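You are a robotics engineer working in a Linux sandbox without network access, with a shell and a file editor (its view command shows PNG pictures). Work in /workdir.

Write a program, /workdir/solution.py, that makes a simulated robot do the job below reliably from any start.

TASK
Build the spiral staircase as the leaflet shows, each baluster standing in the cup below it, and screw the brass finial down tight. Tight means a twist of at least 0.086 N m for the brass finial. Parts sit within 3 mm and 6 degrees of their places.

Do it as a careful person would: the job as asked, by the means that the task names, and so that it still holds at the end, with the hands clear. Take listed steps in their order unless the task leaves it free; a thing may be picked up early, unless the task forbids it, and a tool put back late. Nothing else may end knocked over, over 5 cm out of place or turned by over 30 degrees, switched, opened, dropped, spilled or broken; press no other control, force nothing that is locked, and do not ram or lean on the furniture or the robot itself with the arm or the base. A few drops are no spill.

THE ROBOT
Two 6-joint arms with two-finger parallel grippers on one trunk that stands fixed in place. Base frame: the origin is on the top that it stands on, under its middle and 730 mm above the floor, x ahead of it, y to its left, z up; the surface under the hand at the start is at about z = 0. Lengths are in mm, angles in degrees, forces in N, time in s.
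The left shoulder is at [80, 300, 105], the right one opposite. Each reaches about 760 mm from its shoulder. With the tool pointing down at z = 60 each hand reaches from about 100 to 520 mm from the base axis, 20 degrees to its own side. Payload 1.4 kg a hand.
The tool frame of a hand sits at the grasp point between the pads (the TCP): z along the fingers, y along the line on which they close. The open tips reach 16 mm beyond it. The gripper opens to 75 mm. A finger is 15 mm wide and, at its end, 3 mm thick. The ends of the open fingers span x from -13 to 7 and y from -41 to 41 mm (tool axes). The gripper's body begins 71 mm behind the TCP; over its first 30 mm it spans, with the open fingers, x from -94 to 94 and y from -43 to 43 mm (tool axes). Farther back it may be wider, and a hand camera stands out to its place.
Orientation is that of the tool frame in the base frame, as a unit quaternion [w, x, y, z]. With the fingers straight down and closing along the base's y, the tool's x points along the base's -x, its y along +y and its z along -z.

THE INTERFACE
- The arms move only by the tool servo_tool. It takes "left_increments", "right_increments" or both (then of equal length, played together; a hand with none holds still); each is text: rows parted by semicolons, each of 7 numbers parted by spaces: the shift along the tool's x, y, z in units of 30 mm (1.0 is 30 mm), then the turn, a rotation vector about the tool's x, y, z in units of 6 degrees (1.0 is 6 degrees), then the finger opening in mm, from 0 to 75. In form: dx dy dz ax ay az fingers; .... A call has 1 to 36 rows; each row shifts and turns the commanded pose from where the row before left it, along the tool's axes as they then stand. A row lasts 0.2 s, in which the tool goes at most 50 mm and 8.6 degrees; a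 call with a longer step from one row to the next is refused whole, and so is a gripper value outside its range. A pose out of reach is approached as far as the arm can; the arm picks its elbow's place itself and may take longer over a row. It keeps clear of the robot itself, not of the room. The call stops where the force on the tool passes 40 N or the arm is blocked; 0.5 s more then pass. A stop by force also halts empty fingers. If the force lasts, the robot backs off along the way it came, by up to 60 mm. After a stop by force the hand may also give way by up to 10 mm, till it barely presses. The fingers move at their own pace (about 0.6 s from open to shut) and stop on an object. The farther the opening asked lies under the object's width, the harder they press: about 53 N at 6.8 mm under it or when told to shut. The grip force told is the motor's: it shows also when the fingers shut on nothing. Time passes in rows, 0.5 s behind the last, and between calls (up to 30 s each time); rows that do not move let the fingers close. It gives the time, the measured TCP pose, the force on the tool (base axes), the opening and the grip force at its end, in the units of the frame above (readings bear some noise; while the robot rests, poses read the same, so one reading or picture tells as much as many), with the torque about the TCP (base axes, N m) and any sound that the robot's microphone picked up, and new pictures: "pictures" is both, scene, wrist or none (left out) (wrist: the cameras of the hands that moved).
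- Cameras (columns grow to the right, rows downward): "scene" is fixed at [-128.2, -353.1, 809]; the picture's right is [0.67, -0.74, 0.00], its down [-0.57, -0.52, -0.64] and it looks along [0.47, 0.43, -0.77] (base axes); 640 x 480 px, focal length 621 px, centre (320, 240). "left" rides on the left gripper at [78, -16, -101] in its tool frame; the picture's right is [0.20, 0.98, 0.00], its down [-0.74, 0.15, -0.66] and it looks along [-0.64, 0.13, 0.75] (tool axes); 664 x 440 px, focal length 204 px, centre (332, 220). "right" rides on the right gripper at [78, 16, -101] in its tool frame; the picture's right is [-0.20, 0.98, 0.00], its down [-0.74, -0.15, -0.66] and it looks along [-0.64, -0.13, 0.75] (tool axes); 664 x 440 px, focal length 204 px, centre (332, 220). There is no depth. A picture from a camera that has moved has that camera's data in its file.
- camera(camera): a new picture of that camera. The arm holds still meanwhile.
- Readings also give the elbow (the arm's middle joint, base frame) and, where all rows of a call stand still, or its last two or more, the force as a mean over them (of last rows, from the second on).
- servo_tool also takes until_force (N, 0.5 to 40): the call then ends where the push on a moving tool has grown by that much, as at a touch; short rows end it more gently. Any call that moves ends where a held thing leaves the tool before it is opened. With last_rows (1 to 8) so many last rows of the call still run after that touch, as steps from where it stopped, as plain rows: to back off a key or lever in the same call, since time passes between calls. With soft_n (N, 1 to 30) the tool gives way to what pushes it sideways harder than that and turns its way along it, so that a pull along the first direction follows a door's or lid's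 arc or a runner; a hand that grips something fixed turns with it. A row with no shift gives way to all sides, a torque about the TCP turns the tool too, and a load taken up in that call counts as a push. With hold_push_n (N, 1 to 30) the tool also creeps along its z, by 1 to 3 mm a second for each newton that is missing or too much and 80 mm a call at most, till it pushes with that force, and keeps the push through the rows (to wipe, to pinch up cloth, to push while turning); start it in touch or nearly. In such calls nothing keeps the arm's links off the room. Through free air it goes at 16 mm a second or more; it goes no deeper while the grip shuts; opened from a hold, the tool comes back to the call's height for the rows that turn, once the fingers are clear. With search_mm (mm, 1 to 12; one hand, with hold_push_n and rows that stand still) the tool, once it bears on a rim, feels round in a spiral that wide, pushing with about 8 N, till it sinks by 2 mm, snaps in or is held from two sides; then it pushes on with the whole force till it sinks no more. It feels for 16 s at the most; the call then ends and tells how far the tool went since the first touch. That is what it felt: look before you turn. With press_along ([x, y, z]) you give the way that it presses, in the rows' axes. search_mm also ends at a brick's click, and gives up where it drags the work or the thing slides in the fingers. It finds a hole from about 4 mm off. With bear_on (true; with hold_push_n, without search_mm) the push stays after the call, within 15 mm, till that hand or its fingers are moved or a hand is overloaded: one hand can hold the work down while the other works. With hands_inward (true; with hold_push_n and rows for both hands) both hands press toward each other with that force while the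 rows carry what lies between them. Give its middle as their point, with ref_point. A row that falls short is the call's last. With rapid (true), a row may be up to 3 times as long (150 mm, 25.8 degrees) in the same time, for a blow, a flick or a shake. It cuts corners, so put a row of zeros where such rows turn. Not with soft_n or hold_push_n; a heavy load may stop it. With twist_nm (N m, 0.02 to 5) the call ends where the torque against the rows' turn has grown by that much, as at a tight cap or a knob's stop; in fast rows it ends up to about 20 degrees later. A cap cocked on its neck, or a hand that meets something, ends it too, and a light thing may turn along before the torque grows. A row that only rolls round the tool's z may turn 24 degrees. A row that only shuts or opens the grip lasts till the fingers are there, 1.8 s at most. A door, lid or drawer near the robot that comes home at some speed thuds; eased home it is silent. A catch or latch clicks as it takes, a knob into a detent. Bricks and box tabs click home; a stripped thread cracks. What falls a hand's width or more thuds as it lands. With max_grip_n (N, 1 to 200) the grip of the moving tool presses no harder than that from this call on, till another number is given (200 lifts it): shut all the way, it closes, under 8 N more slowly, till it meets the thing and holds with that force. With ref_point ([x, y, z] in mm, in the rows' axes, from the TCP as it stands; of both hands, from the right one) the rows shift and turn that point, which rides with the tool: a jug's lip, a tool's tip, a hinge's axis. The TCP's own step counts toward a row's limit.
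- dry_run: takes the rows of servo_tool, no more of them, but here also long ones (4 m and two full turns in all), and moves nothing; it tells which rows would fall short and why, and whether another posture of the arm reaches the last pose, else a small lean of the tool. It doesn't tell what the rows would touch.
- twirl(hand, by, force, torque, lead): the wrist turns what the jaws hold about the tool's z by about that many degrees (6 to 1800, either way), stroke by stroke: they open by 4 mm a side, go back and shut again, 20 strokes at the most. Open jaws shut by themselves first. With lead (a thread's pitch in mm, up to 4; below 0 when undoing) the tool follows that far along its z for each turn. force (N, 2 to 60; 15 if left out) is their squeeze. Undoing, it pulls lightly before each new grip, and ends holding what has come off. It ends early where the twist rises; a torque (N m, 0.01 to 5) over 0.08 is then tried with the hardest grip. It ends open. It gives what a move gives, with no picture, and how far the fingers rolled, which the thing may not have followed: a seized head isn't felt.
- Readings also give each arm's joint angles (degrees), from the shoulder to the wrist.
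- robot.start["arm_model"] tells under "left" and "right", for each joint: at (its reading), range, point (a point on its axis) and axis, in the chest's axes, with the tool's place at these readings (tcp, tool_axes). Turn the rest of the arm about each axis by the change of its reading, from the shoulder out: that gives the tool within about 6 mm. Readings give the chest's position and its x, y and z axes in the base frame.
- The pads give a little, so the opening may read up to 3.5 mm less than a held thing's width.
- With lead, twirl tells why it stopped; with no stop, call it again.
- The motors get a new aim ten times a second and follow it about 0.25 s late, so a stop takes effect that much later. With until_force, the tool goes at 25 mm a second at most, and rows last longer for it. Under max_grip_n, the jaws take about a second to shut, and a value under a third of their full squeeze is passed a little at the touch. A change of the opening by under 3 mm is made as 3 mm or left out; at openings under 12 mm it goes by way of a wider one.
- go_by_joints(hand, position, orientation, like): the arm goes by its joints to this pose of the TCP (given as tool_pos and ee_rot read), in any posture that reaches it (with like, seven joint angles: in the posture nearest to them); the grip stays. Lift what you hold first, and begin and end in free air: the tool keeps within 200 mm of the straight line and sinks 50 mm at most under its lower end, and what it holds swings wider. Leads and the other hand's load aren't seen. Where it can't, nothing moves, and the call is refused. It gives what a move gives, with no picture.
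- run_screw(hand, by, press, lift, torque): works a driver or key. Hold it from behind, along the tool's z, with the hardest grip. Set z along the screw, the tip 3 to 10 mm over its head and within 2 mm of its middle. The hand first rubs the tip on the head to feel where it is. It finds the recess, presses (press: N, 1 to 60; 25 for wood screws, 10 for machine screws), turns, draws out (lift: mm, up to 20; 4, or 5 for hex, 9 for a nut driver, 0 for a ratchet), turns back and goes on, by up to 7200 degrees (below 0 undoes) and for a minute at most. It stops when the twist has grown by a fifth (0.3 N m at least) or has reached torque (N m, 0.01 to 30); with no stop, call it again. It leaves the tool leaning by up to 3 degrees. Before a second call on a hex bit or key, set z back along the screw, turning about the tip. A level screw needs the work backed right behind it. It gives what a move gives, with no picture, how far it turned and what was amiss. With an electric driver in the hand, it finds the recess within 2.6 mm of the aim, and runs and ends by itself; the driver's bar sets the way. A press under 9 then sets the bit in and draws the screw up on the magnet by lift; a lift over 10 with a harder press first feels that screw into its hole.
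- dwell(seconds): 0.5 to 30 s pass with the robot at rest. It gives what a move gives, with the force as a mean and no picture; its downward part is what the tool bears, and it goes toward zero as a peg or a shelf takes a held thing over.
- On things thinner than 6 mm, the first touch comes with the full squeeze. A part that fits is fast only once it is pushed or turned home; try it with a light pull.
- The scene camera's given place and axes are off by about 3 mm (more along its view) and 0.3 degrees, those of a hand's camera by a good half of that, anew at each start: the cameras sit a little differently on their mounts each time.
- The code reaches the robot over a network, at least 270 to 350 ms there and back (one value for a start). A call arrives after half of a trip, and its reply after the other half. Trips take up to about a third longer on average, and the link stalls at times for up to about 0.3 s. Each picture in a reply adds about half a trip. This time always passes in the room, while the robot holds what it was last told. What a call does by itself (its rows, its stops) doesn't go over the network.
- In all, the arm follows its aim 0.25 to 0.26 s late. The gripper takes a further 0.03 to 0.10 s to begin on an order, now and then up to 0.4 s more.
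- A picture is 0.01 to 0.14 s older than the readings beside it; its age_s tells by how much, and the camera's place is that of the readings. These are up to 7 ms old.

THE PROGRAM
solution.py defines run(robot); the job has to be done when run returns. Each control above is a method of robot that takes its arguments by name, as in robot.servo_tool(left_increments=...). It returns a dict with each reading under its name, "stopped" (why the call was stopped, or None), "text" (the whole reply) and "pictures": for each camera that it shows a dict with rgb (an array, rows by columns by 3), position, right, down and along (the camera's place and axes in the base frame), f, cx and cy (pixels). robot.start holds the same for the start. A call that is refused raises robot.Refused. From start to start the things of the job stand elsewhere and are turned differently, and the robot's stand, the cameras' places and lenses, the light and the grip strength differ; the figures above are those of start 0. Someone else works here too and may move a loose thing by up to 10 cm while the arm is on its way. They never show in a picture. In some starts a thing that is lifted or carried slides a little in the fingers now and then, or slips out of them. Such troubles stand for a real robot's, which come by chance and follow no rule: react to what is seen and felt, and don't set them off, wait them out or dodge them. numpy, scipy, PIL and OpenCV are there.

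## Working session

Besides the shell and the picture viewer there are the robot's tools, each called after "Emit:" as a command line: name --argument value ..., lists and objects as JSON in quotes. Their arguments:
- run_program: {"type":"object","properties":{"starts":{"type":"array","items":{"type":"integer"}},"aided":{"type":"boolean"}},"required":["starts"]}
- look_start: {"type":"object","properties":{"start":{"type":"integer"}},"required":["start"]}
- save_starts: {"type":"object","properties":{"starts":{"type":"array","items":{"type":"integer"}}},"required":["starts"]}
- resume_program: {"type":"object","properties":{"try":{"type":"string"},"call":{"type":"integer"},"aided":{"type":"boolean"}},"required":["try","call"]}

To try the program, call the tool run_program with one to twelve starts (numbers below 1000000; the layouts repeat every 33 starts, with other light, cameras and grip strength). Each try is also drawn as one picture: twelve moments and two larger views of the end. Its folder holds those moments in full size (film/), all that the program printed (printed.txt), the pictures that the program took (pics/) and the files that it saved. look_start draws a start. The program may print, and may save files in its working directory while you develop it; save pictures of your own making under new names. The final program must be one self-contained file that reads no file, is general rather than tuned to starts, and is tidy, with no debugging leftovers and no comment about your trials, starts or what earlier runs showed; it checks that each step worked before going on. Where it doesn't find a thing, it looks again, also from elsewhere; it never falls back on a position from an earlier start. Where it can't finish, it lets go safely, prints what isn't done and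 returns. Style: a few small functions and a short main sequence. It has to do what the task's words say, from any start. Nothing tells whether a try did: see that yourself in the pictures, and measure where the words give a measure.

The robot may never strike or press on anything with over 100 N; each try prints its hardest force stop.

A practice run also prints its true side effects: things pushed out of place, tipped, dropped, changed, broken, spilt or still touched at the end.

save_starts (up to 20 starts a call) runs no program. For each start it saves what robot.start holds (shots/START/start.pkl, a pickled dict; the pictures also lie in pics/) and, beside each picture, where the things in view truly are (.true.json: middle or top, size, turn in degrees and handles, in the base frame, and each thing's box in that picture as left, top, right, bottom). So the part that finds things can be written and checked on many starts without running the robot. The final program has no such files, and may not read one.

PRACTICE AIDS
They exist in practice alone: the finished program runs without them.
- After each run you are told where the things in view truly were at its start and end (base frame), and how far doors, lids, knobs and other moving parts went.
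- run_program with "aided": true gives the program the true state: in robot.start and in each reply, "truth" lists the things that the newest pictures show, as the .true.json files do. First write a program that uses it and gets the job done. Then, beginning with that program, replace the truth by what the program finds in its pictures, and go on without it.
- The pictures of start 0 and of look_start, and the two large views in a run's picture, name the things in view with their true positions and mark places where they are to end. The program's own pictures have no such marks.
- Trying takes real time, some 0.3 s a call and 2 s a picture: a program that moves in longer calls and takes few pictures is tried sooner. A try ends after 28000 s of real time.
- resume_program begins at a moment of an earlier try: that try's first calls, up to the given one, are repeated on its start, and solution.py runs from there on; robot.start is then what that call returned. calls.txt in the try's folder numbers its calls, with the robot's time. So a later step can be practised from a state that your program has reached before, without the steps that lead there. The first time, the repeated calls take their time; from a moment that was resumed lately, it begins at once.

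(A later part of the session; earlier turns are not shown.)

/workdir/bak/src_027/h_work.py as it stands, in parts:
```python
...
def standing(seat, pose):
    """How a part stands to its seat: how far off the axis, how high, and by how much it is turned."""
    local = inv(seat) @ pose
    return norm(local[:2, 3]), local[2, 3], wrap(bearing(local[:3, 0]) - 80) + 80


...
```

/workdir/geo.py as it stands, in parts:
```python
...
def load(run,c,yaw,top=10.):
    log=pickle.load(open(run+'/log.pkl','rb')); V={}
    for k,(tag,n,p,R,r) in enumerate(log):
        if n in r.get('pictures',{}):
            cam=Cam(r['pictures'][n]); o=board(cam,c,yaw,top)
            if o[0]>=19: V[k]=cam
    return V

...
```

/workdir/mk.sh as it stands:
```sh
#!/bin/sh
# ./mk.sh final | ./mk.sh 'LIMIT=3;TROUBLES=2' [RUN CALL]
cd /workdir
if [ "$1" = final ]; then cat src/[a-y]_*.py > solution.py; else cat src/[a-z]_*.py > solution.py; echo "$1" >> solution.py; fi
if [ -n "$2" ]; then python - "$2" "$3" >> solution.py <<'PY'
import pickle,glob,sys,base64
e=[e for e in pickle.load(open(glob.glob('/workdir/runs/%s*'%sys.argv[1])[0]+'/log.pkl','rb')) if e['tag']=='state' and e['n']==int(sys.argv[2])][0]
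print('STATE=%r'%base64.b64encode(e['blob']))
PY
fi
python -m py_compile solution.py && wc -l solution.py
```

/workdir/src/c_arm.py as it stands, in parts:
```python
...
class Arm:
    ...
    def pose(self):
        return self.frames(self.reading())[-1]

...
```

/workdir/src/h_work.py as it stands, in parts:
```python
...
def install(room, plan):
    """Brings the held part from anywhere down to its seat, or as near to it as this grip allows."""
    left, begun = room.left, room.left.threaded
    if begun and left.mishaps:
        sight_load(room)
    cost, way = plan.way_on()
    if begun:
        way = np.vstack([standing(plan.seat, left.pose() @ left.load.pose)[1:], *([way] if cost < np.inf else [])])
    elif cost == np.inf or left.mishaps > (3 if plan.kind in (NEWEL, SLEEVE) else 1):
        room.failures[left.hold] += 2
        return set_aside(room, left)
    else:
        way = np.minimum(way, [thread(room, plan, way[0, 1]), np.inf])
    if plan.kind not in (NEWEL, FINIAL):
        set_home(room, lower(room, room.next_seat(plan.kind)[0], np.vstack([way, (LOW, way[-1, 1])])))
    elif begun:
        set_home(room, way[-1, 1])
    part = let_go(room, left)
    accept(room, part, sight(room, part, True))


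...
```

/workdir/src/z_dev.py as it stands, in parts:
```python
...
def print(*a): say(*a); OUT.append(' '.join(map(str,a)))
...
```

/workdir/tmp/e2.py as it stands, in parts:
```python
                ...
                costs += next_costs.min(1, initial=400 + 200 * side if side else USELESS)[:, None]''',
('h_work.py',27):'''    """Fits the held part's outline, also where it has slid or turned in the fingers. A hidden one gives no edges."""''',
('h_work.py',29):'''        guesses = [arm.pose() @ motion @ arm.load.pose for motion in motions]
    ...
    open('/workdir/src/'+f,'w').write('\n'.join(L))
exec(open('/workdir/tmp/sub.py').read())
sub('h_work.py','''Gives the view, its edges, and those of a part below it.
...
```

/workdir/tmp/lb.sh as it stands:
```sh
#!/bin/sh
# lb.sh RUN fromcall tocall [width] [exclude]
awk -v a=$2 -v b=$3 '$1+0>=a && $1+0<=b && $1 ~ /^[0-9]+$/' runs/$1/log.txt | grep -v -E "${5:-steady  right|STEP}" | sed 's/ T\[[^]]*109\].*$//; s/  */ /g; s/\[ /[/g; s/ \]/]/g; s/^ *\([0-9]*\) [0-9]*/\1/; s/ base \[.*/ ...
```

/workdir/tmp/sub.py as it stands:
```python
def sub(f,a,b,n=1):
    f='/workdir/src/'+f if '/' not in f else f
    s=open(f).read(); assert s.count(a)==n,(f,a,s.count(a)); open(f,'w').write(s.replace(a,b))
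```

View /workdir/tmp/a.png

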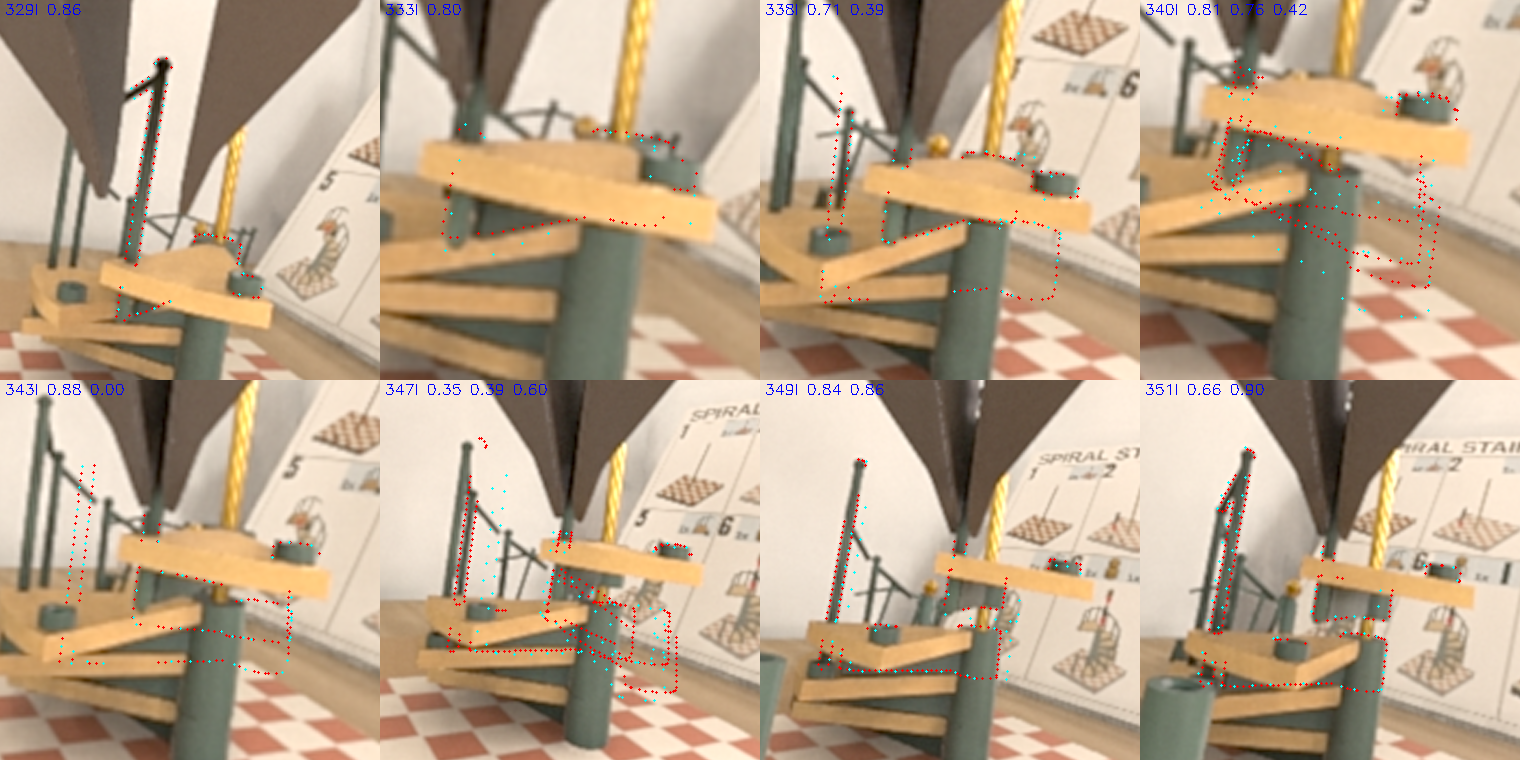

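```bash
cd /workdir && cat > tmp/st2.py <<'E'
import glob,re,pickle,numpy as np
for f in sorted(glob.glob('runs/04[1248]_*')):
    L=pickle.load(open(f+'/log.pkl','rb')); T=open(f+'/log.txt').read().splitlines(); last=None
    for e in L:
        if e['tag']!='view': continue
        b=[t for t in e['truth'] if 'base' in t['name']]
        if not b: continue
        now=np.array([*b[0]['centre'][:2],b[0]['yaw']])
        if last is not None:
            d=now-last[1]; d[2]=(d[2]+180)%360-180
            if np.hypot(*d[:2])>6 or abs(d[2])>3:
                acts=[' '.join(l.split()[2:4]) if 'take' not in l else 'take '+l.split(']')[-1] for l in T if l.split()[0].isdigit() and last[0]-8<=int(l.split()[0])<=e['n'][0] and l.split()[2] in ('take','thread','lower','set_home','stroke','tighten','put_down','touch_down','untwist')]
                print(f[5:],last[0],e['n'][0],d,acts[-3:])
        last=(e['n'][0],now)
E
python tmp/st2.py | cut -c1-170
```

```text
042_start10 707 711 [-9.  6.  5.] []
042_start10 711 717 [ 21.  19. -17.] []
042_start10 838 871 [-14.  -3.  -9.] ['stroke 20', 'stroke 20', 'stroke 20']
042_start10 873 907 [-12.  -1.  -6.] ['stroke 20', 'stroke 20', 'stroke 20']
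042_start10 909 942 [-20.   2. -11.] ['stroke 20', 'stroke 20', 'stroke 20']
042_start16 984 1017 [-4.  5. -3.] ['stroke 20', 'stroke 20', 'stroke 20']
048_start124 333 338 [-9. 10. -8.] ['lower [354.2', 'set_home 0.0']
048_start128 326 365 [  0. -14.  -8.] ['lower [380.', 'lower [381.6']
048_start128 365 384 [-7. 14. 13.] ['lower [381.6', 'set_home 110.0']
048_start128 414 447 [ 8. -9. -4.] ['lower [373.6', 'lower [378.9']
048_start128 447 466 [11. -4.  0.] ['lower [378.9', 'set_home 150.0']
048_start128 497 533 [ 6. -9. -8.] ['lower [392.8', 'lower [398.1']
048_start128 599 604 [-6. -8.  6.] ['take  b-65/50 True', 'lower [398.1']
```

```bash
cd /workdir && cat > tmp/e1.py <<'E'
exec(open('/workdir/tmp/sub.py').read())
sub('h_work.py','''    if begun:
        way = np.vstack([standing(plan.seat, left.pose() @ left.load.pose)[1:], *([way] if cost < np.inf else [])])
''','''    if begun:  # a part that is lifted stays behind, so it is asked to go a little higher
        onward = [way + [3, 0]] if cost < np.inf else []
        way = np.vstack([standing(plan.seat, left.pose() @ left.load.pose)[1:], *onward])
''')
E
python tmp/e1.py; export OMP_NUM_THREADS=1; ./mk.sh 'LIMIT=99;TROUBLES=14' && python tmp/fake.py 0 2>&1 | tail -2 | cut -c1-200; awk 'length>120' src/[a-y]_*.py | wc -l; cp -r src bak/src_051
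```

```text
2194 solution.py
 102     0 Not done: the left camera does not make out the base.

0
```

Emit:
run_program --starts '[132,135,140,144,145,147,148,149,150,160,162,163]' --aided true

```text
start 132: the program ran to its end; ended at 2635 s after 915 calls; force stops 0; side effects: none; picture: runs/051_start132/film.png
truly, at the start (base frame, mm): tiled stair base middle [373.0, 125.0, 109.0], turned -83.0 degrees; stair tread middle [270.0, -32.0, 42.0], turned -90.0 degrees; stair tread middle [362.0, -32.0, 42.0], turned -90.0 degrees; stair tread middle [110.0, -76.0, 35.0], turned 100.0 degrees; stair tread middle [454.0, -32.0, 42.0], turned -90.0 degrees; stair tread middle [606.0, -128.0, 35.0], turned 47.0 degrees; stair tread middle [419.0, 306.0, 36.0], turned -98.0 degrees; stair landing middle [109.0, 94.0, 33.0], turned 107.0 degrees; pole sleeve middle [242.0, 120.0, 33.0], turned -90.0 degrees; newel post middle [242.0, 70.0, 39.0], turned -90.0 degrees; brass finial middle [240.0, 227.0, 12.0], turned -90.0 degrees; glazed side panel middle [433.0, -294.0, 45.0], turned -90.0 degrees; glazed side panel middle [471.0, -294.0, 45.0], turned -90.0 degrees; glazed roof panel middle [352.0, -282.0, 9.0], turned -90.0 degrees; glazed roof panel middle [260.0, -282.0, 9.0], turned -90.0 degrees; crested ridge middle [445.0, -490.0, 21.0], turned -90.0 degrees
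truly, at the end (base frame, mm): tiled stair base middle [371.0, 127.0, 109.0], turned -85.0 degrees; stair tread middle [388.0, 102.0, 101.0], turned -68.0 degrees; stair tread middle [398.0, 114.0, 118.0], turned -38.0 degrees; stair tread middle [373.0, 97.0, 84.0], turned -99.0 degrees; stair tread middle [401.0, 129.0, 135.0], turned -8.0 degrees; stair tread middle [346.0, 111.0, 51.0], turned -160.0 degrees; stair tread middle [396.0, 144.0, 152.0], turned 21.0 degrees; stair tread middle [357.0, 100.0, 67.0], turned -130.0 degrees; stair landing middle [373.0, 163.0, 169.0], turned 51.0 degrees; pole sleeve middle [371.0, 128.0, 178.0], turned -165.0 degrees; newel post middle [311.0, 141.0, 48.0], turned -127.0 degrees; brass finial middle [371.0, 127.0, 223.0], turned 150.0 degrees; glazed roof panel middle [260.0, -282.0, 9.0], turned -90.0 degrees; cactus house footing middle [320.0, -490.0, 56.0], turned -90.0 degrees; glazed roof panel middle [352.0, -282.0, 9.0], turned -90.0 degrees; glazed side panel middle [433.0, -294.0, 45.0], turned -90.0 degrees
built 11 real 3564 troubles 0 ['The staircase is built and the finial is tight.']

start 135: the program ran to its end; ended at 2576 s after 906 calls; force stops 0; side effects: none; picture: runs/051_start135/film.png
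truly, at the start (base frame, mm): tiled stair base middle [387.0, 532.0, 109.0], turned -69.0 degrees; stair tread middle [270.0, 368.0, 42.0], turned -90.0 degrees; stair tread middle [73.0, 457.0, 35.0], turned 2.0 degrees; stair tread middle [134.0, 578.0, 35.0], turned 131.0 degrees; stair tread middle [275.0, 257.0, 42.0], turned -84.0 degrees; stair tread middle [454.0, 376.0, 40.0], turned 22.0 degrees; stair tread middle [454.0, 271.0, 42.0], turned -90.0 degrees; stair tread middle [182.0, 796.0, 35.0], turned 30.0 degrees; stair landing middle [415.0, 705.0, 34.0], turned -172.0 degrees; pole sleeve middle [242.0, 520.0, 33.0], turned -90.0 degrees; newel post middle [242.0, 470.0, 39.0], turned -90.0 degrees; brass finial middle [151.0, 454.0, 9.0], turned -165.0 degrees; potting bench middle [312.0, -275.0, 22.0], turned -90.0 degrees; door gable middle [435.0, -254.0, 74.0], turned 0.0 degrees; blue cactus planter middle [243.0, -231.0, 17.0], turned -87.0 degrees; cactus house footing middle [320.0, -90.0, 56.0], turned -90.0 degrees
truly, at the end (base frame, mm): tiled stair base middle [385.0, 533.0, 109.0], turned -71.0 degrees; stair tread middle [414.0, 526.0, 118.0], turned -25.0 degrees; stair tread middle [414.0, 542.0, 135.0], turned 4.0 degrees; stair tread middle [407.0, 513.0, 101.0], turned -55.0 degrees; stair tread middle [405.0, 555.0, 152.0], turned 34.0 degrees; stair tread middle [394.0, 505.0, 84.0], turned -85.0 degrees; stair landing middle [378.0, 569.0, 169.0], turned 65.0 degrees; pole sleeve middle [385.0, 533.0, 178.0], turned -164.0 degrees; brass finial middle [385.0, 533.0, 223.0], turned 98.0 degrees; potting bench middle [312.0, -275.0, 22.0], turned -90.0 degrees; blue cactus planter middle [243.0, -231.0, 17.0], turned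 -87.0 degrees; door gable middle [435.0, -254.0, 74.0], turned 0.0 degrees; glazed roof panel middle [260.0, 118.0, 9.0], turned -90.0 degrees; cactus house footing middle [320.0, -90.0, 56.0], turned -90.0 degrees; glazed roof panel middle [352.0, 118.0, 9.0], turned -90.0 degrees; glazed side panel middle [433.0, 106.0, 45.0], turned -90.0 degrees
built 11 real 3259 troubles 0 ['The staircase is built and the finial is tight.']

start 140: the program ran to its end; ended at 2716 s after 932 calls; force stops 0; side effects: none; picture: runs/051_start140/film.png
truly, at the start (base frame, mm): tiled stair base middle [390.0, 130.0, 109.0], turned -77.0 degrees; stair tread middle [134.0, 39.0, 35.0], turned -44.0 degrees; stair tread middle [270.0, -129.0, 42.0], turned -90.0 degrees; stair tread middle [362.0, -32.0, 42.0], turned -90.0 degrees; stair tread middle [388.0, -152.0, 42.0], turned -4.0 degrees; stair tread middle [448.0, -34.0, 40.0], turned -177.0 degrees; stair tread middle [600.0, -146.0, 35.0], turned 5.0 degrees; stair tread middle [129.0, 194.0, 35.0], turned 58.0 degrees; stair landing middle [369.0, 348.0, 34.0], turned 67.0 degrees; pole sleeve middle [242.0, 120.0, 33.0], turned -90.0 degrees; newel post middle [242.0, 70.0, 39.0], turned -90.0 degrees; brass finial middle [266.0, 313.0, 14.0], turned 67.0 degrees; glazed side panel middle [433.0, -294.0, 45.0], turned -90.0 degrees; glazed side panel middle [471.0, -294.0, 45.0], turned -90.0 degrees; glazed roof panel middle [352.0, -282.0, 9.0], turned -90.0 degrees; glazed roof panel middle [260.0, -282.0, 9.0], turned -90.0 degrees
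truly, at the end (base frame, mm): tiled stair base middle [391.0, 138.0, 109.0], turned -82.0 degrees; stair tread middle [409.0, 114.0, 101.0], turned -65.0 degrees; stair tread middle [367.0, 120.0, 51.0], turned -157.0 degrees; stair tread middle [379.0, 110.0, 67.0], turned -126.0 degrees; stair tread middle [419.0, 127.0, 118.0], turned -34.0 degrees; stair tread middle [395.0, 108.0, 84.0], turned -95.0 degrees; stair tread middle [421.0, 142.0, 135.0], turned -5.0 degrees; stair tread middle [415.0, 156.0, 152.0], turned 25.0 degrees; stair landing middle [391.0, 174.0, 169.0], turned 54.0 degrees; pole sleeve middle [391.0, 138.0, 178.0], turned -127.0 degrees; newel post middle [331.0, 150.0, 48.0], turned 2.0 degrees; brass finial middle [391.0, 138.0, 223.0], turned 120.0 degrees; glazed roof panel middle [260.0, -282.0, 9.0], turned -90.0 degrees; cactus house footing middle [320.0, -490.0, 56.0], turned -90.0 degrees; glazed roof panel middle [352.0, -282.0, 9.0], turned -90.0 degrees; glazed side panel middle [433.0, -294.0, 45.0], turned -90.0 degrees
built 11 real 3320 troubles 2 ['The staircase is built and the finial is tight.']

start 144: the program ran to its end; ended at 2977 s after 988 calls; force stops 0; side effects: none; picture: runs/051_start144/film.png
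truly, at the start (base frame, mm): tiled stair base middle [407.0, 122.0, 109.0], turned -175.0 degrees; stair tread middle [147.0, 116.0, 35.0], turned 60.0 degrees; stair tread middle [270.0, -129.0, 42.0], turned -90.0 degrees; stair tread middle [166.0, -141.0, 35.0], turned -74.0 degrees; stair tread middle [586.0, -109.0, 35.0], turned 20.0 degrees; stair tread middle [454.0, -32.0, 42.0], turned -90.0 degrees; stair tread middle [454.0, -129.0, 42.0], turned -90.0 degrees; stair tread middle [212.0, 265.0, 35.0], turned -118.0 degrees; stair landing middle [447.0, 280.0, 33.0], turned -82.0 degrees; pole sleeve middle [242.0, 120.0, 33.0], turned -90.0 degrees; newel post middle [242.0, 70.0, 39.0], turned -90.0 degrees; brass finial middle [138.0, -29.0, 9.0], turned -141.0 degrees; glazed side panel middle [433.0, -294.0, 45.0], turned -90.0 degrees; glazed side panel middle [471.0, -294.0, 45.0], turned -90.0 degrees; glazed roof panel middle [352.0, -282.0, 9.0], turned -90.0 degrees; glazed roof panel middle [260.0, -282.0, 9.0], turned -90.0 degrees
truly, at the end (base frame, mm): tiled stair base middle [407.0, 123.0, 109.0], turned -175.0 degrees; stair tread middle [383.0, 106.0, 101.0], turned -158.0 degrees; stair tread middle [380.0, 136.0, 67.0], turned 141.0 degrees; stair tread middle [395.0, 96.0, 118.0], turned -127.0 degrees; stair tread middle [424.0, 98.0, 152.0], turned -68.0 degrees; stair tread middle [391.0, 148.0, 51.0], turned 110.0 degrees; stair tread middle [377.0, 121.0, 84.0], turned 172.0 degrees; stair tread middle [410.0, 93.0, 135.0], turned -98.0 degrees; stair landing middle [443.0, 121.0, 169.0], turned -39.0 degrees; pole sleeve middle [408.0, 123.0, 178.0], turned -134.0 degrees; newel post middle [421.0, 182.0, 48.0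], turned -119.0 degrees; brass finial middle [407.0, 123.0, 223.0], turned 140.0 degrees; glazed roof panel middle [260.0, -282.0, 9.0], turned -90.0 degrees; cactus house footing middle [320.0, -490.0, 56.0], turned -90.0 degrees; glazed roof panel middle [352.0, -282.0, 9.0], turned -90.0 degrees; glazed side panel middle [433.0, -294.0, 45.0], turned -90.0 degrees
built 11 real 3535 troubles 1 ['The staircase is built and the finial is tight.']

start 145: the program ran to its end; ended at 2612 s after 893 calls; force stops 0; side effects: none; picture: runs/051_start145/film.png
truly, at the start (base frame, mm): tiled stair base middle [379.0, 104.0, 109.0], turned -93.0 degrees; stair tread middle [255.0, -114.0, 41.0], turned -7.0 degrees; stair tread middle [167.0, -17.0, 35.0], turned -118.0 degrees; stair tread middle [362.0, -32.0, 42.0], turned -90.0 degrees; stair tread middle [362.0, -129.0, 42.0], turned -90.0 degrees; stair tread middle [454.0, -32.0, 42.0], turned -90.0 degrees; stair tread middle [450.0, -135.0, 40.0], turned 166.0 degrees; stair tread middle [200.0, 296.0, 37.0], turned -176.0 degrees; stair landing middle [438.0, 272.0, 35.0], turned 44.0 degrees; pole sleeve middle [242.0, 120.0, 33.0], turned -90.0 degrees; newel post middle [242.0, 70.0, 39.0], turned -90.0 degrees; brass finial middle [136.0, 111.0, 9.0], turned 104.0 degrees; glazed side panel middle [433.0, -294.0, 45.0], turned -90.0 degrees; glazed side panel middle [471.0, -294.0, 45.0], turned -90.0 degrees; glazed roof panel middle [352.0, -282.0, 9.0], turned -90.0 degrees; glazed roof panel middle [260.0, -282.0, 9.0], turned -90.0 degrees
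truly, at the end (base frame, mm): tiled stair base middle [381.0, 107.0, 109.0], turned -91.0 degrees; stair tread middle [396.0, 81.0, 101.0], turned -74.0 degrees; stair tread middle [407.0, 92.0, 118.0], turned -43.0 degrees; stair tread middle [355.0, 93.0, 51.0], turned -166.0 degrees; stair tread middle [381.0, 77.0, 84.0], turned -104.0 degrees; stair tread middle [365.0, 82.0, 67.0], turned -135.0 degrees; stair tread middle [412.0, 107.0, 135.0], turned -14.0 degrees; stair tread middle [408.0, 121.0, 152.0], turned 16.0 degrees; stair landing middle [387.0, 143.0, 170.0], turned 45.0 degrees; pole sleeve middle [381.0, 108.0, 178.0], turned -137.0 degrees; newel post middle [324.0, 127.0, 48.0], turned -124.0 degrees; brass finial middle [381.0, 107.0, 223.0], turned -169.0 degrees; glazed roof panel middle [260.0, -282.0, 9.0], turned -90.0 degrees; cactus house footing middle [320.0, -490.0, 56.0], turned -90.0 degrees; glazed roof panel middle [352.0, -282.0, 9.0], turned -90.0 degrees; glazed side panel middle [433.0, -294.0, 45.0], turned -90.0 degrees
built 11 real 3228 troubles 0 ['The staircase is built and the finial is tight.']

start 147: the program ran to its end; ended at 2656 s after 899 calls; force stops 0; side effects: none; picture: runs/051_start147/film.png
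truly, at the start (base frame, mm): tiled stair base middle [412.0, 124.0, 109.0], turned -93.0 degrees; stair tread middle [268.0, -13.0, 39.0], turned 23.0 degrees; stair tread middle [270.0, -129.0, 42.0], turned -90.0 degrees; stair tread middle [163.0, -20.0, 35.0], turned -98.0 degrees; stair tread middle [362.0, -129.0, 42.0], turned -90.0 degrees; stair tread middle [454.0, -32.0, 42.0], turned -90.0 degrees; stair tread middle [454.0, -129.0, 42.0], turned -90.0 degrees; stair tread middle [155.0, 194.0, 35.0], turned -113.0 degrees; stair landing middle [415.0, 336.0, 36.0], turned -69.0 degrees; pole sleeve middle [242.0, 120.0, 33.0], turned -90.0 degrees; newel post middle [242.0, 70.0, 39.0], turned -90.0 degrees; brass finial middle [291.0, 225.0, 12.0], turned -93.0 degrees; glazed side panel middle [433.0, -294.0, 45.0], turned -90.0 degrees; glazed side panel middle [471.0, -294.0, 45.0], turned -90.0 degrees; glazed roof panel middle [352.0, -282.0, 9.0], turned -90.0 degrees; glazed roof panel middle [260.0, -282.0, 9.0], turned -90.0 degrees
truly, at the end (base frame, mm): tiled stair base middle [412.0, 125.0, 109.0], turned -93.0 degrees; stair tread middle [437.0, 109.0, 118.0], turned -45.0 degrees; stair tread middle [385.0, 112.0, 51.0], turned -168.0 degrees; stair tread middle [439.0, 138.0, 152.0], turned 13.0 degrees; stair tread middle [395.0, 100.0, 68.0], turned -138.0 degrees; stair tread middle [425.0, 98.0, 101.0], turned -76.0 degrees; stair tread middle [410.0, 95.0, 84.0], turned -107.0 degrees; stair tread middle [442.0, 123.0, 135.0], turned -16.0 degrees; stair landing middle [420.0, 160.0, 169.0], turned 43.0 degrees; pole sleeve middle [412.0, 125.0, 178.0], turned -98.0 degrees; newel post middle [355.0, 147.0, 48.0], turned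 -128.0 degrees; brass finial middle [412.0, 125.0, 223.0], turned 172.0 degrees; glazed roof panel middle [260.0, -282.0, 9.0], turned -90.0 degrees; glazed roof panel middle [352.0, -282.0, 9.0], turned -90.0 degrees; cactus house footing middle [320.0, -490.0, 56.0], turned -90.0 degrees; glazed side panel middle [433.0, -294.0, 45.0], turned -90.0 degrees
built 11 real 3397 troubles 0 ['The staircase is built and the finial is tight.']

start 148: the program ran to its end; ended at 2651 s after 921 calls; force stops 0; side effects: none; picture: runs/051_start148/film.png
truly, at the start (base frame, mm): tiled stair base middle [393.0, 116.0, 109.0], turned -82.0 degrees; stair tread middle [270.0, -32.0, 42.0], turned -90.0 degrees; stair tread middle [209.0, -138.0, 37.0], turned -5.0 degrees; stair tread middle [362.0, -32.0, 42.0], turned -90.0 degrees; stair tread middle [473.0, -153.0, 42.0], turned 28.0 degrees; stair tread middle [106.0, 112.0, 35.0], turned 130.0 degrees; stair tread middle [444.0, -36.0, 40.0], turned 98.0 degrees; stair tread middle [229.0, 328.0, 36.0], turned -125.0 degrees; stair landing middle [369.0, 293.0, 37.0], turned -105.0 degrees; pole sleeve middle [242.0, 120.0, 33.0], turned -90.0 degrees; newel post middle [242.0, 70.0, 39.0], turned -90.0 degrees; brass finial middle [195.0, 218.0, 9.0], turned 48.0 degrees; glazed side panel middle [433.0, -294.0, 45.0], turned -90.0 degrees; glazed side panel middle [471.0, -294.0, 45.0], turned -90.0 degrees; glazed roof panel middle [352.0, -282.0, 9.0], turned -90.0 degrees; glazed roof panel middle [260.0, -282.0, 9.0], turned -90.0 degrees
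truly, at the end (base frame, mm): tiled stair base middle [367.0, 132.0, 109.0], turned -82.0 degrees; stair tread middle [343.0, 114.0, 51.0], turned -157.0 degrees; stair tread middle [395.0, 120.0, 118.0], turned -34.0 degrees; stair tread middle [355.0, 104.0, 67.0], turned -126.0 degrees; stair tread middle [385.0, 108.0, 101.0], turned -65.0 degrees; stair tread middle [371.0, 102.0, 84.0], turned -96.0 degrees; stair tread middle [397.0, 136.0, 135.0], turned -5.0 degrees; stair tread middle [391.0, 150.0, 152.0], turned 25.0 degrees; stair landing middle [368.0, 168.0, 169.0], turned 54.0 degrees; pole sleeve middle [367.0, 132.0, 178.0], turned -155.0 degrees; newel post middle [307.0, 142.0, 48.0], turned -122.0 degrees; brass finial middle [367.0, 132.0, 223.0], turned 174.0 degrees; glazed roof panel middle [260.0, -282.0, 9.0], turned -90.0 degrees; cactus house footing middle [320.0, -490.0, 56.0], turned -90.0 degrees; glazed roof panel middle [352.0, -282.0, 9.0], turned -90.0 degrees; glazed side panel middle [433.0, -294.0, 45.0], turned -90.0 degrees
built 11 real 3394 troubles 1 ['The staircase is built and the finial is tight.']

start 149: the program ran to its end; ended at 3085 s after 1127 calls; force stops 0; side effects: none; picture: runs/051_start149/film.png
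truly, at the start (base frame, mm): tiled stair base middle [366.0, 165.0, 109.0], turned -89.0 degrees; stair tread middle [204.0, 18.0, 37.0], turned -171.0 degrees; stair tread middle [270.0, -79.0, 42.0], turned -90.0 degrees; stair tread middle [362.0, 18.0, 42.0], turned -90.0 degrees; stair tread middle [362.0, -79.0, 42.0], turned -90.0 degrees; stair tread middle [454.0, 18.0, 42.0], turned -90.0 degrees; stair tread middle [454.0, -79.0, 42.0], turned -90.0 degrees; stair tread middle [205.0, 281.0, 37.0], turned 137.0 degrees; stair landing middle [437.0, 410.0, 33.0], turned -47.0 degrees; pole sleeve middle [242.0, 170.0, 33.0], turned -90.0 degrees; newel post middle [242.0, 120.0, 39.0], turned -90.0 degrees; brass finial middle [149.0, 190.0, 9.0], turned 113.0 degrees; glazed side panel middle [433.0, -244.0, 45.0], turned -90.0 degrees; glazed side panel middle [471.0, -244.0, 45.0], turned -90.0 degrees; glazed roof panel middle [352.0, -232.0, 9.0], turned -90.0 degrees; crested ridge middle [445.0, -440.0, 21.0], turned -90.0 degrees
truly, at the end (base frame, mm): tiled stair base middle [366.0, 165.0, 109.0], turned -89.0 degrees; stair tread middle [351.0, 139.0, 67.0], turned -133.0 degrees; stair tread middle [340.0, 150.0, 50.0], turned -164.0 degrees; stair tread middle [366.0, 134.0, 84.0], turned -102.0 degrees; stair tread middle [393.0, 150.0, 117.0], turned -42.0 degrees; stair tread middle [381.0, 138.0, 100.0], turned -72.0 degrees; stair tread middle [397.0, 165.0, 134.0], turned -13.0 degrees; stair tread middle [393.0, 180.0, 152.0], turned 17.0 degrees; stair landing middle [371.0, 202.0, 169.0], turned 47.0 degrees; pole sleeve middle [366.0, 165.0, 179.0], turned -115.0 degrees; newel post middle [308.0, 183.0, 48.0], turned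 -115.0 degrees; brass finial middle [133.0, 283.0, 9.0], turned 45.0 degrees; cactus house footing middle [320.0, -440.0, 56.0], turned -90.0 degrees; glazed roof panel middle [260.0, -232.0, 9.0], turned -90.0 degrees; glazed roof panel middle [352.0, -232.0, 9.0], turned -90.0 degrees; glazed side panel middle [433.0, -244.0, 45.0], turned -90.0 degrees
built 10 real 2991 troubles 14 ['Trouble: neither hand can get at the next finial.']

start 150: the program ran to its end; ended at 2623 s after 900 calls; force stops 0; side effects: none; picture: runs/051_start150/film.png
truly, at the start (base frame, mm): tiled stair base middle [402.0, 122.0, 109.0], turned -3.0 degrees; stair tread middle [270.0, -32.0, 42.0], turned -90.0 degrees; stair tread middle [270.0, -129.0, 42.0], turned -90.0 degrees; stair tread middle [157.0, 100.0, 35.0], turned -50.0 degrees; stair tread middle [367.0, -27.0, 40.0], turned 17.0 degrees; stair tread middle [98.0, -20.0, 35.0], turned 74.0 degrees; stair tread middle [500.0, -102.0, 37.0], turned 17.0 degrees; stair tread middle [282.0, 375.0, 35.0], turned 93.0 degrees; stair landing middle [235.0, 254.0, 38.0], turned -93.0 degrees; pole sleeve middle [242.0, 120.0, 33.0], turned -90.0 degrees; newel post middle [242.0, 70.0, 39.0], turned -90.0 degrees; brass finial middle [295.0, 59.0, 9.0], turned -36.0 degrees; glazed side panel middle [433.0, -294.0, 45.0], turned -90.0 degrees; glazed side panel middle [471.0, -294.0, 45.0], turned -90.0 degrees; glazed roof panel middle [352.0, -282.0, 9.0], turned -90.0 degrees; glazed roof panel middle [260.0, -282.0, 9.0], turned -90.0 degrees
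truly, at the end (base frame, mm): tiled stair base middle [401.0, 122.0, 109.0], turned -4.0 degrees; stair tread middle [414.0, 95.0, 51.0], turned -79.0 degrees; stair tread middle [426.0, 105.0, 67.0], turned -48.0 degrees; stair tread middle [431.0, 120.0, 84.0], turned -17.0 degrees; stair tread middle [418.0, 147.0, 118.0], turned 44.0 degrees; stair tread middle [428.0, 135.0, 101.0], turned 13.0 degrees; stair tread middle [403.0, 152.0, 135.0], turned 73.0 degrees; stair tread middle [388.0, 149.0, 152.0], turned 103.0 degrees; stair landing middle [366.0, 130.0, 169.0], turned 132.0 degrees; pole sleeve middle [401.0, 122.0, 178.0], turned -177.0 degrees; newel post middle [379.0, 65.0, 48.0], turned -133.0 degrees; brass finial middle [401.0, 122.0, 223.0], turned 46.0 degrees; glazed roof panel middle [260.0, -282.0, 9.0], turned -90.0 degrees; cactus house footing middle [320.0, -490.0, 56.0], turned -90.0 degrees; glazed roof panel middle [352.0, -282.0, 9.0], turned -90.0 degrees; glazed side panel middle [433.0, -294.0, 45.0], turned -90.0 degrees
built 11 real 3134 troubles 0 ['The staircase is built and the finial is tight.']

start 160: the program ran to its end; ended at 3075 s after 1049 calls; force stops 0; side effects: none; picture: runs/051_start160/film.png
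truly, at the start (base frame, mm): tiled stair base middle [418.0, 139.0, 109.0], turned 86.0 degrees; stair tread middle [156.0, -23.0, 35.0], turned 169.0 degrees; stair tread middle [176.0, -120.0, 35.0], turned -74.0 degrees; stair tread middle [119.0, 86.0, 35.0], turned 145.0 degrees; stair tread middle [306.0, -130.0, 40.0], turned 90.0 degrees; stair tread middle [297.0, -15.0, 42.0], turned -123.0 degrees; stair tread middle [559.0, -114.0, 35.0], turned -13.0 degrees; stair tread middle [224.0, 284.0, 36.0], turned -85.0 degrees; stair landing middle [349.0, 347.0, 35.0], turned 168.0 degrees; pole sleeve middle [242.0, 120.0, 33.0], turned -90.0 degrees; newel post middle [242.0, 70.0, 39.0], turned -90.0 degrees; brass finial middle [282.0, 225.0, 12.0], turned -105.0 degrees; glazed side panel middle [433.0, -294.0, 45.0], turned -90.0 degrees; glazed side panel middle [471.0, -294.0, 45.0], turned -90.0 degrees; glazed roof panel middle [352.0, -282.0, 9.0], turned -90.0 degrees; glazed roof panel middle [260.0, -282.0, 9.0], turned -90.0 degrees
truly, at the end (base frame, mm): tiled stair base middle [418.0, 139.0, 109.0], turned 86.0 degrees; stair tread middle [435.0, 163.0, 67.0], turned 41.0 degrees; stair tread middle [393.0, 156.0, 118.0], turned 133.0 degrees; stair tread middle [405.0, 166.0, 101.0], turned 103.0 degrees; stair tread middle [445.0, 151.0, 51.0], turned 11.0 degrees; stair tread middle [421.0, 169.0, 84.0], turned 72.0 degrees; stair tread middle [390.0, 126.0, 152.0], turned -168.0 degrees; stair tread middle [388.0, 141.0, 135.0], turned 163.0 degrees; stair landing middle [410.0, 104.0, 169.0], turned -139.0 degrees; pole sleeve middle [418.0, 138.0, 178.0], turned -123.0 degrees; newel post middle [474.0, 116.0, 48.0], turned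 148.0 degrees; brass finial middle [418.0, 139.0, 223.0], turned 155.0 degrees; glazed roof panel middle [260.0, -282.0, 9.0], turned -90.0 degrees; cactus house footing middle [320.0, -490.0, 56.0], turned -90.0 degrees; glazed roof panel middle [352.0, -282.0, 9.0], turned -90.0 degrees; glazed side panel middle [433.0, -294.0, 45.0], turned -90.0 degrees
built 11 real 3722 troubles 3 ['The staircase is built and the finial is tight.']

start 162: the program ran to its end; ended at 2592 s after 921 calls; force stops 0; side effects: none; picture: runs/051_start162/film.png
truly, at the start (base frame, mm): tiled stair base middle [348.0, 243.0, 109.0], turned -87.0 degrees; stair tread middle [296.0, 72.0, 41.0], turned 106.0 degrees; stair tread middle [270.0, -29.0, 42.0], turned -90.0 degrees; stair tread middle [120.0, 194.0, 35.0], turned 6.0 degrees; stair tread middle [362.0, -29.0, 42.0], turned -90.0 degrees; stair tread middle [454.0, 68.0, 42.0], turned -90.0 degrees; stair tread middle [551.0, -86.0, 35.0], turned 92.0 degrees; stair tread middle [152.0, 413.0, 35.0], turned -26.0 degrees; stair landing middle [312.0, 416.0, 38.0], turned 68.0 degrees; pole sleeve middle [242.0, 220.0, 33.0], turned -90.0 degrees; newel post middle [242.0, 170.0, 39.0], turned -90.0 degrees; brass finial middle [184.0, 290.0, 9.0], turned -71.0 degrees; glazed side panel middle [433.0, -194.0, 45.0], turned -90.0 degrees; glazed side panel middle [471.0, -194.0, 45.0], turned -90.0 degrees; crested ridge middle [445.0, -390.0, 21.0], turned -90.0 degrees; cactus house footing middle [320.0, -390.0, 56.0], turned -90.0 degrees
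truly, at the end (base frame, mm): tiled stair base middle [349.0, 243.0, 109.0], turned -87.0 degrees; stair tread middle [365.0, 218.0, 101.0], turned -70.0 degrees; stair tread middle [334.0, 217.0, 67.0], turned -132.0 degrees; stair tread middle [379.0, 244.0, 135.0], turned -11.0 degrees; stair tread middle [350.0, 213.0, 84.0], turned -101.0 degrees; stair tread middle [323.0, 228.0, 51.0], turned -162.0 degrees; stair tread middle [375.0, 229.0, 118.0], turned -40.0 degrees; stair tread middle [375.0, 259.0, 152.0], turned 19.0 degrees; stair landing middle [353.0, 279.0, 169.0], turned 48.0 degrees; pole sleeve middle [349.0, 244.0, 178.0], turned -170.0 degrees; newel post middle [290.0, 259.0, 48.0], turned -34.0 degrees; brass finial middle [349.0, 243.0, 223.0], turned 132.0 degrees; cactus house footing middle [320.0, -390.0, 56.0], turned -90.0 degrees; blue cactus planter middle [243.0, -531.0, 17.0], turned -87.0 degrees; glazed roof panel middle [260.0, -182.0, 9.0], turned -90.0 degrees; potting bench middle [312.0, -575.0, 22.0], turned -90.0 degrees
built 11 real 3344 troubles 0 ['The staircase is built and the finial is tight.']

start 163: the program ran to its end; ended at 3761 s after 1282 calls; force stops 0; side effects: none; picture: runs/051_start163/film.png
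truly, at the start (base frame, mm): tiled stair base middle [392.0, 116.0, 109.0], turned -101.0 degrees; stair tread middle [318.0, 301.0, 40.0], turned -51.0 degrees; stair tread middle [153.0, 110.0, 35.0], turned -112.0 degrees; stair tread middle [110.0, 29.0, 35.0], turned -6.0 degrees; stair tread middle [153.0, -112.0, 35.0], turned -82.0 degrees; stair tread middle [454.0, -32.0, 42.0], turned -90.0 degrees; stair tread middle [602.0, -111.0, 35.0], turned 28.0 degrees; stair tread middle [193.0, 292.0, 37.0], turned 174.0 degrees; stair landing middle [447.0, 308.0, 33.0], turned 100.0 degrees; pole sleeve middle [242.0, 120.0, 33.0], turned -90.0 degrees; newel post middle [242.0, 70.0, 39.0], turned -90.0 degrees; brass finial middle [345.0, -77.0, 14.0], turned 163.0 degrees; glazed side panel middle [433.0, -294.0, 45.0], turned -90.0 degrees; glazed side panel middle [471.0, -294.0, 45.0], turned -90.0 degrees; glazed roof panel middle [352.0, -282.0, 9.0], turned -90.0 degrees; glazed roof panel middle [260.0, -282.0, 9.0], turned -90.0 degrees
truly, at the end (base frame, mm): tiled stair base middle [392.0, 116.0, 109.0], turned -101.0 degrees; stair tread middle [363.0, 107.0, 51.0], turned -175.0 degrees; stair tread middle [386.0, 86.0, 84.0], turned -114.0 degrees; stair tread middle [414.0, 97.0, 118.0], turned -53.0 degrees; stair tread middle [401.0, 88.0, 101.0], turned -83.0 degrees; stair tread middle [372.0, 94.0, 67.0], turned -145.0 degrees; stair tread middle [420.0, 125.0, 152.0], turned 6.0 degrees; stair tread middle [421.0, 110.0, 135.0], turned -24.0 degrees; stair landing middle [404.0, 150.0, 170.0], turned 35.0 degrees; pole sleeve middle [391.0, 116.0, 178.0], turned -124.0 degrees; newel post middle [338.0, 145.0, 48.0], turned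 -113.0 degrees; brass finial middle [392.0, 116.0, 223.0], turned 71.0 degrees; glazed roof panel middle [260.0, -282.0, 9.0], turned -90.0 degrees; cactus house footing middle [320.0, -490.0, 56.0], turned -90.0 degrees; glazed roof panel middle [352.0, -282.0, 9.0], turned -90.0 degrees; glazed side panel middle [433.0, -294.0, 45.0], turned -90.0 degrees
built 11 real 4045 troubles 7 ['The staircase is built and the finial is tight.']
```

```bash
cd /workdir; grep Trouble runs/051_start*/log.txt | sed 's/runs.051_start//; s/.log.txt//' | cut -c1-130; grep "STACK inspect" runs/051_start135/log.txt | cut -c1-220; sh tmp/lb.sh 051_start149 640 1200 150 | head -120
```

```text
140: 170   488 Trouble: the tread has slipped from the left hand.
140: 868  2542 Trouble: a newel post does not show in its place.
144: 481  1402 Trouble: the tread is not where it was.
148: 396  1079 Trouble: the left arm cannot reach a pose.
149: 503  1410 Trouble: the tread lies askew in the fingers.
149: 687  1913 Trouble: the finial is not where it was.
149: 716  1993 Trouble: neither hand can get at the next finial.
149: 756  2096 Trouble: neither hand can get at the next finial.
149: 798  2205 Trouble: neither hand can get at the next finial.
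149: 824  2271 Trouble: neither hand can get at the next finial.
149: 851  2343 Trouble: neither hand can get at the next finial.
149: 897  2461 Trouble: neither hand can get at the next finial.
149: 939  2577 Trouble: neither hand can get at the next finial.
149: 980  2688 Trouble: neither hand can get at the next finial.
149:1019  2794 Trouble: neither hand can get at the next finial.
149:1045  2859 Trouble: neither hand can get at the next finial.
149:1081  2956 Trouble: neither hand can get at the next finial.
149:1125  3080 Trouble: neither hand can get at the next finial.
160: 655  1858 Trouble: the base is not where it should be.
160: 666  1885 Trouble: the base is not where it should be.
160: 808  2301 Trouble: the finial has turned in the fingers.
163: 695  1985 Trouble: the sleeve does not go on.
163: 804  2295 Trouble: the finial has slipped from the left hand.
163: 851  2429 Trouble: the finial has slipped from the left hand.
163: 896  2564 Trouble: the finial has slipped from the left hand.
163: 938  2688 Trouble: the finial has slipped from the left hand.
163: 982  2819 Trouble: the finial has slipped from the left hand.
163:1030  2957 Trouble: the finial has slipped from the left hand.
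 863  2455    STACK inspect -4.2 [385.0, 533.0] -71.0 p48:-139/0 t51:1/0 t68:1/0 t84:1/0 t101:0/0 t118:0/0 t135:-1/0 t152:-1/0 l169:-2/0 s178:-167/0 f223:96/0
643 sight [0 -0 72] a-80 hand[0 0 -0][-0 1 -0] w11 lag[-0 -0 -0] Ls0.96 Lr0.90
645 sight [0 -0 66] a-80 hand[0 0 -0][-0 1 -0] w11 lag[-1 0 9] Ls0.90 Lr0.94
648 sight [0 -1 73] a-80 hand[0 0 -0][-0 1 -0] w11 lag[0 0 -3] Ls0.96 Lr0.98
651 sight [1 -2 71] a-79 hand[0 0 -0][-0 1 -0] w11 lag[0 0 -0] Ls0.94 Lr0.94
653 sight [1 -7 67] a-79 hand[0 0 0][-0 0 -0] w11 lag[2 0 10] Ls0.98 Lr1.00
656 sight [1 -4 76] a-79 hand[0 0 -0][-0 1 -0] w11 lag[1 0 -0] Ls0.96 Lr0.97
660 sight [0 1 71] a-80 hand[0 0 -0][-0 1 -0] w11 lag[-0 -0 -0] Ls0.92 Lr0.91
663 sight [-1 1 72] a-80 hand[0 0 -0][-0 0 -0] w11 lag[-0 -0 -0] Ls0.95 Lr0.92
665 sight [-0 0 57] a-80 hand[0 0 -0][-0 1 -0] w11 lag[0 -0 0] Ls0.96 Lr0.98
667 sight [0 0 58] a-80 hand[0 0 -0][-0 0 -0] w11 lag[0 -2 1] Ls0.96 Lr0.98
669 sight [-0 1 57] a-79 hand[0 0 -0][-0 1 -0] w11 lag[-0 2 -0] Ls0.90 Lr0.98
670 carries True
670 lower [367 171 150] ..
676 lags 3 1 2 1 0 way [[57.0, -80], [7.0, -80]]
676 set_home -80.0
677 sight [0 -0 6] a-80 hand[0 0 -0][-0 0 -0] w11 lag[0 1 0] Ls1.00 Ll0.92
681 accept True [-0 -0 -0] [0 0 -79] sleeve [369 172 178] y-2 T[366 165 179] y-115 t0 Ls0.92 Ll0.94
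683 restage left finial@[155 180 7] b-180/-120 [172 135 8]
683 take left finial@[155 180 7] b-180/-120
687 refit False finial [148 196 5] y-70 T[133 283 9] y45 t93 lag[0 0 0] Lf0.00 Lf0.00
687 Trouble: the finial is not where it was.
687 steady left
689 relocate 
698 search finial [149 195 5]
716 found; missing []
716 found; missing []
716 Trouble: neither hand can get at the next finial.
716 steady left
718 relocate 
724 search finial [134 290 5]
756 found; missing []
756 found; missing []
756 Trouble: neither hand can get at the next finial.
756 steady left
758 relocate 
764 search finial [132 292 8]
798 found; missing []
798 found; missing []
798 Trouble: neither hand can get at the next finial.
798 steady left
800 relocate 
806 search finial [135 288 7]
824 found; missing []
824 found; missing []
824 Trouble: neither hand can get at the next finial.
824 steady left
826 relocate 
833 search finial [134 289 5]
851 found; missing []
851 found; missing []
851 Trouble: neither hand can get at the next finial.
851 steady left
853 relocate 
862 search finial [134 288 7]
897 found; missing []
897 found; missing []
897 Trouble: neither hand can get at the next finial.
897 steady left
899 relocate 
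905 search finial [136 290 6]
939 found; missing []
939 found; missing []
939 Trouble: neither hand can get at the next finial.
939 steady left
941 relocate 
947 search finial [136 292 3]
980 found; missing []
980 found; missing []
980 Trouble: neither hand can get at the next finial.
980 steady left
982 relocate 
988 search finial [134 289 6]
1019 found; missing []
1019 found; missing []
1019 Trouble: neither hand can get at the next finial.
1019 steady left
1021 relocate 
1027 search finial [135 288 7]
1045 found; missing []
1045 found; missing []
1045 Trouble: neither hand can get at the next finial.
1045 steady left
1047 relocate 
1053 search finial [134 290 12]
1081 found; missing []
1081 found; missing []
1081 Trouble: neither hand can get at the next finial.
1081 steady left
1083 relocate 
1089 search finial [132 291 6]
1125 found; missing []
1125 found; missing []
1125 Trouble: neither hand can get at the next finial.
1125 steady left
```

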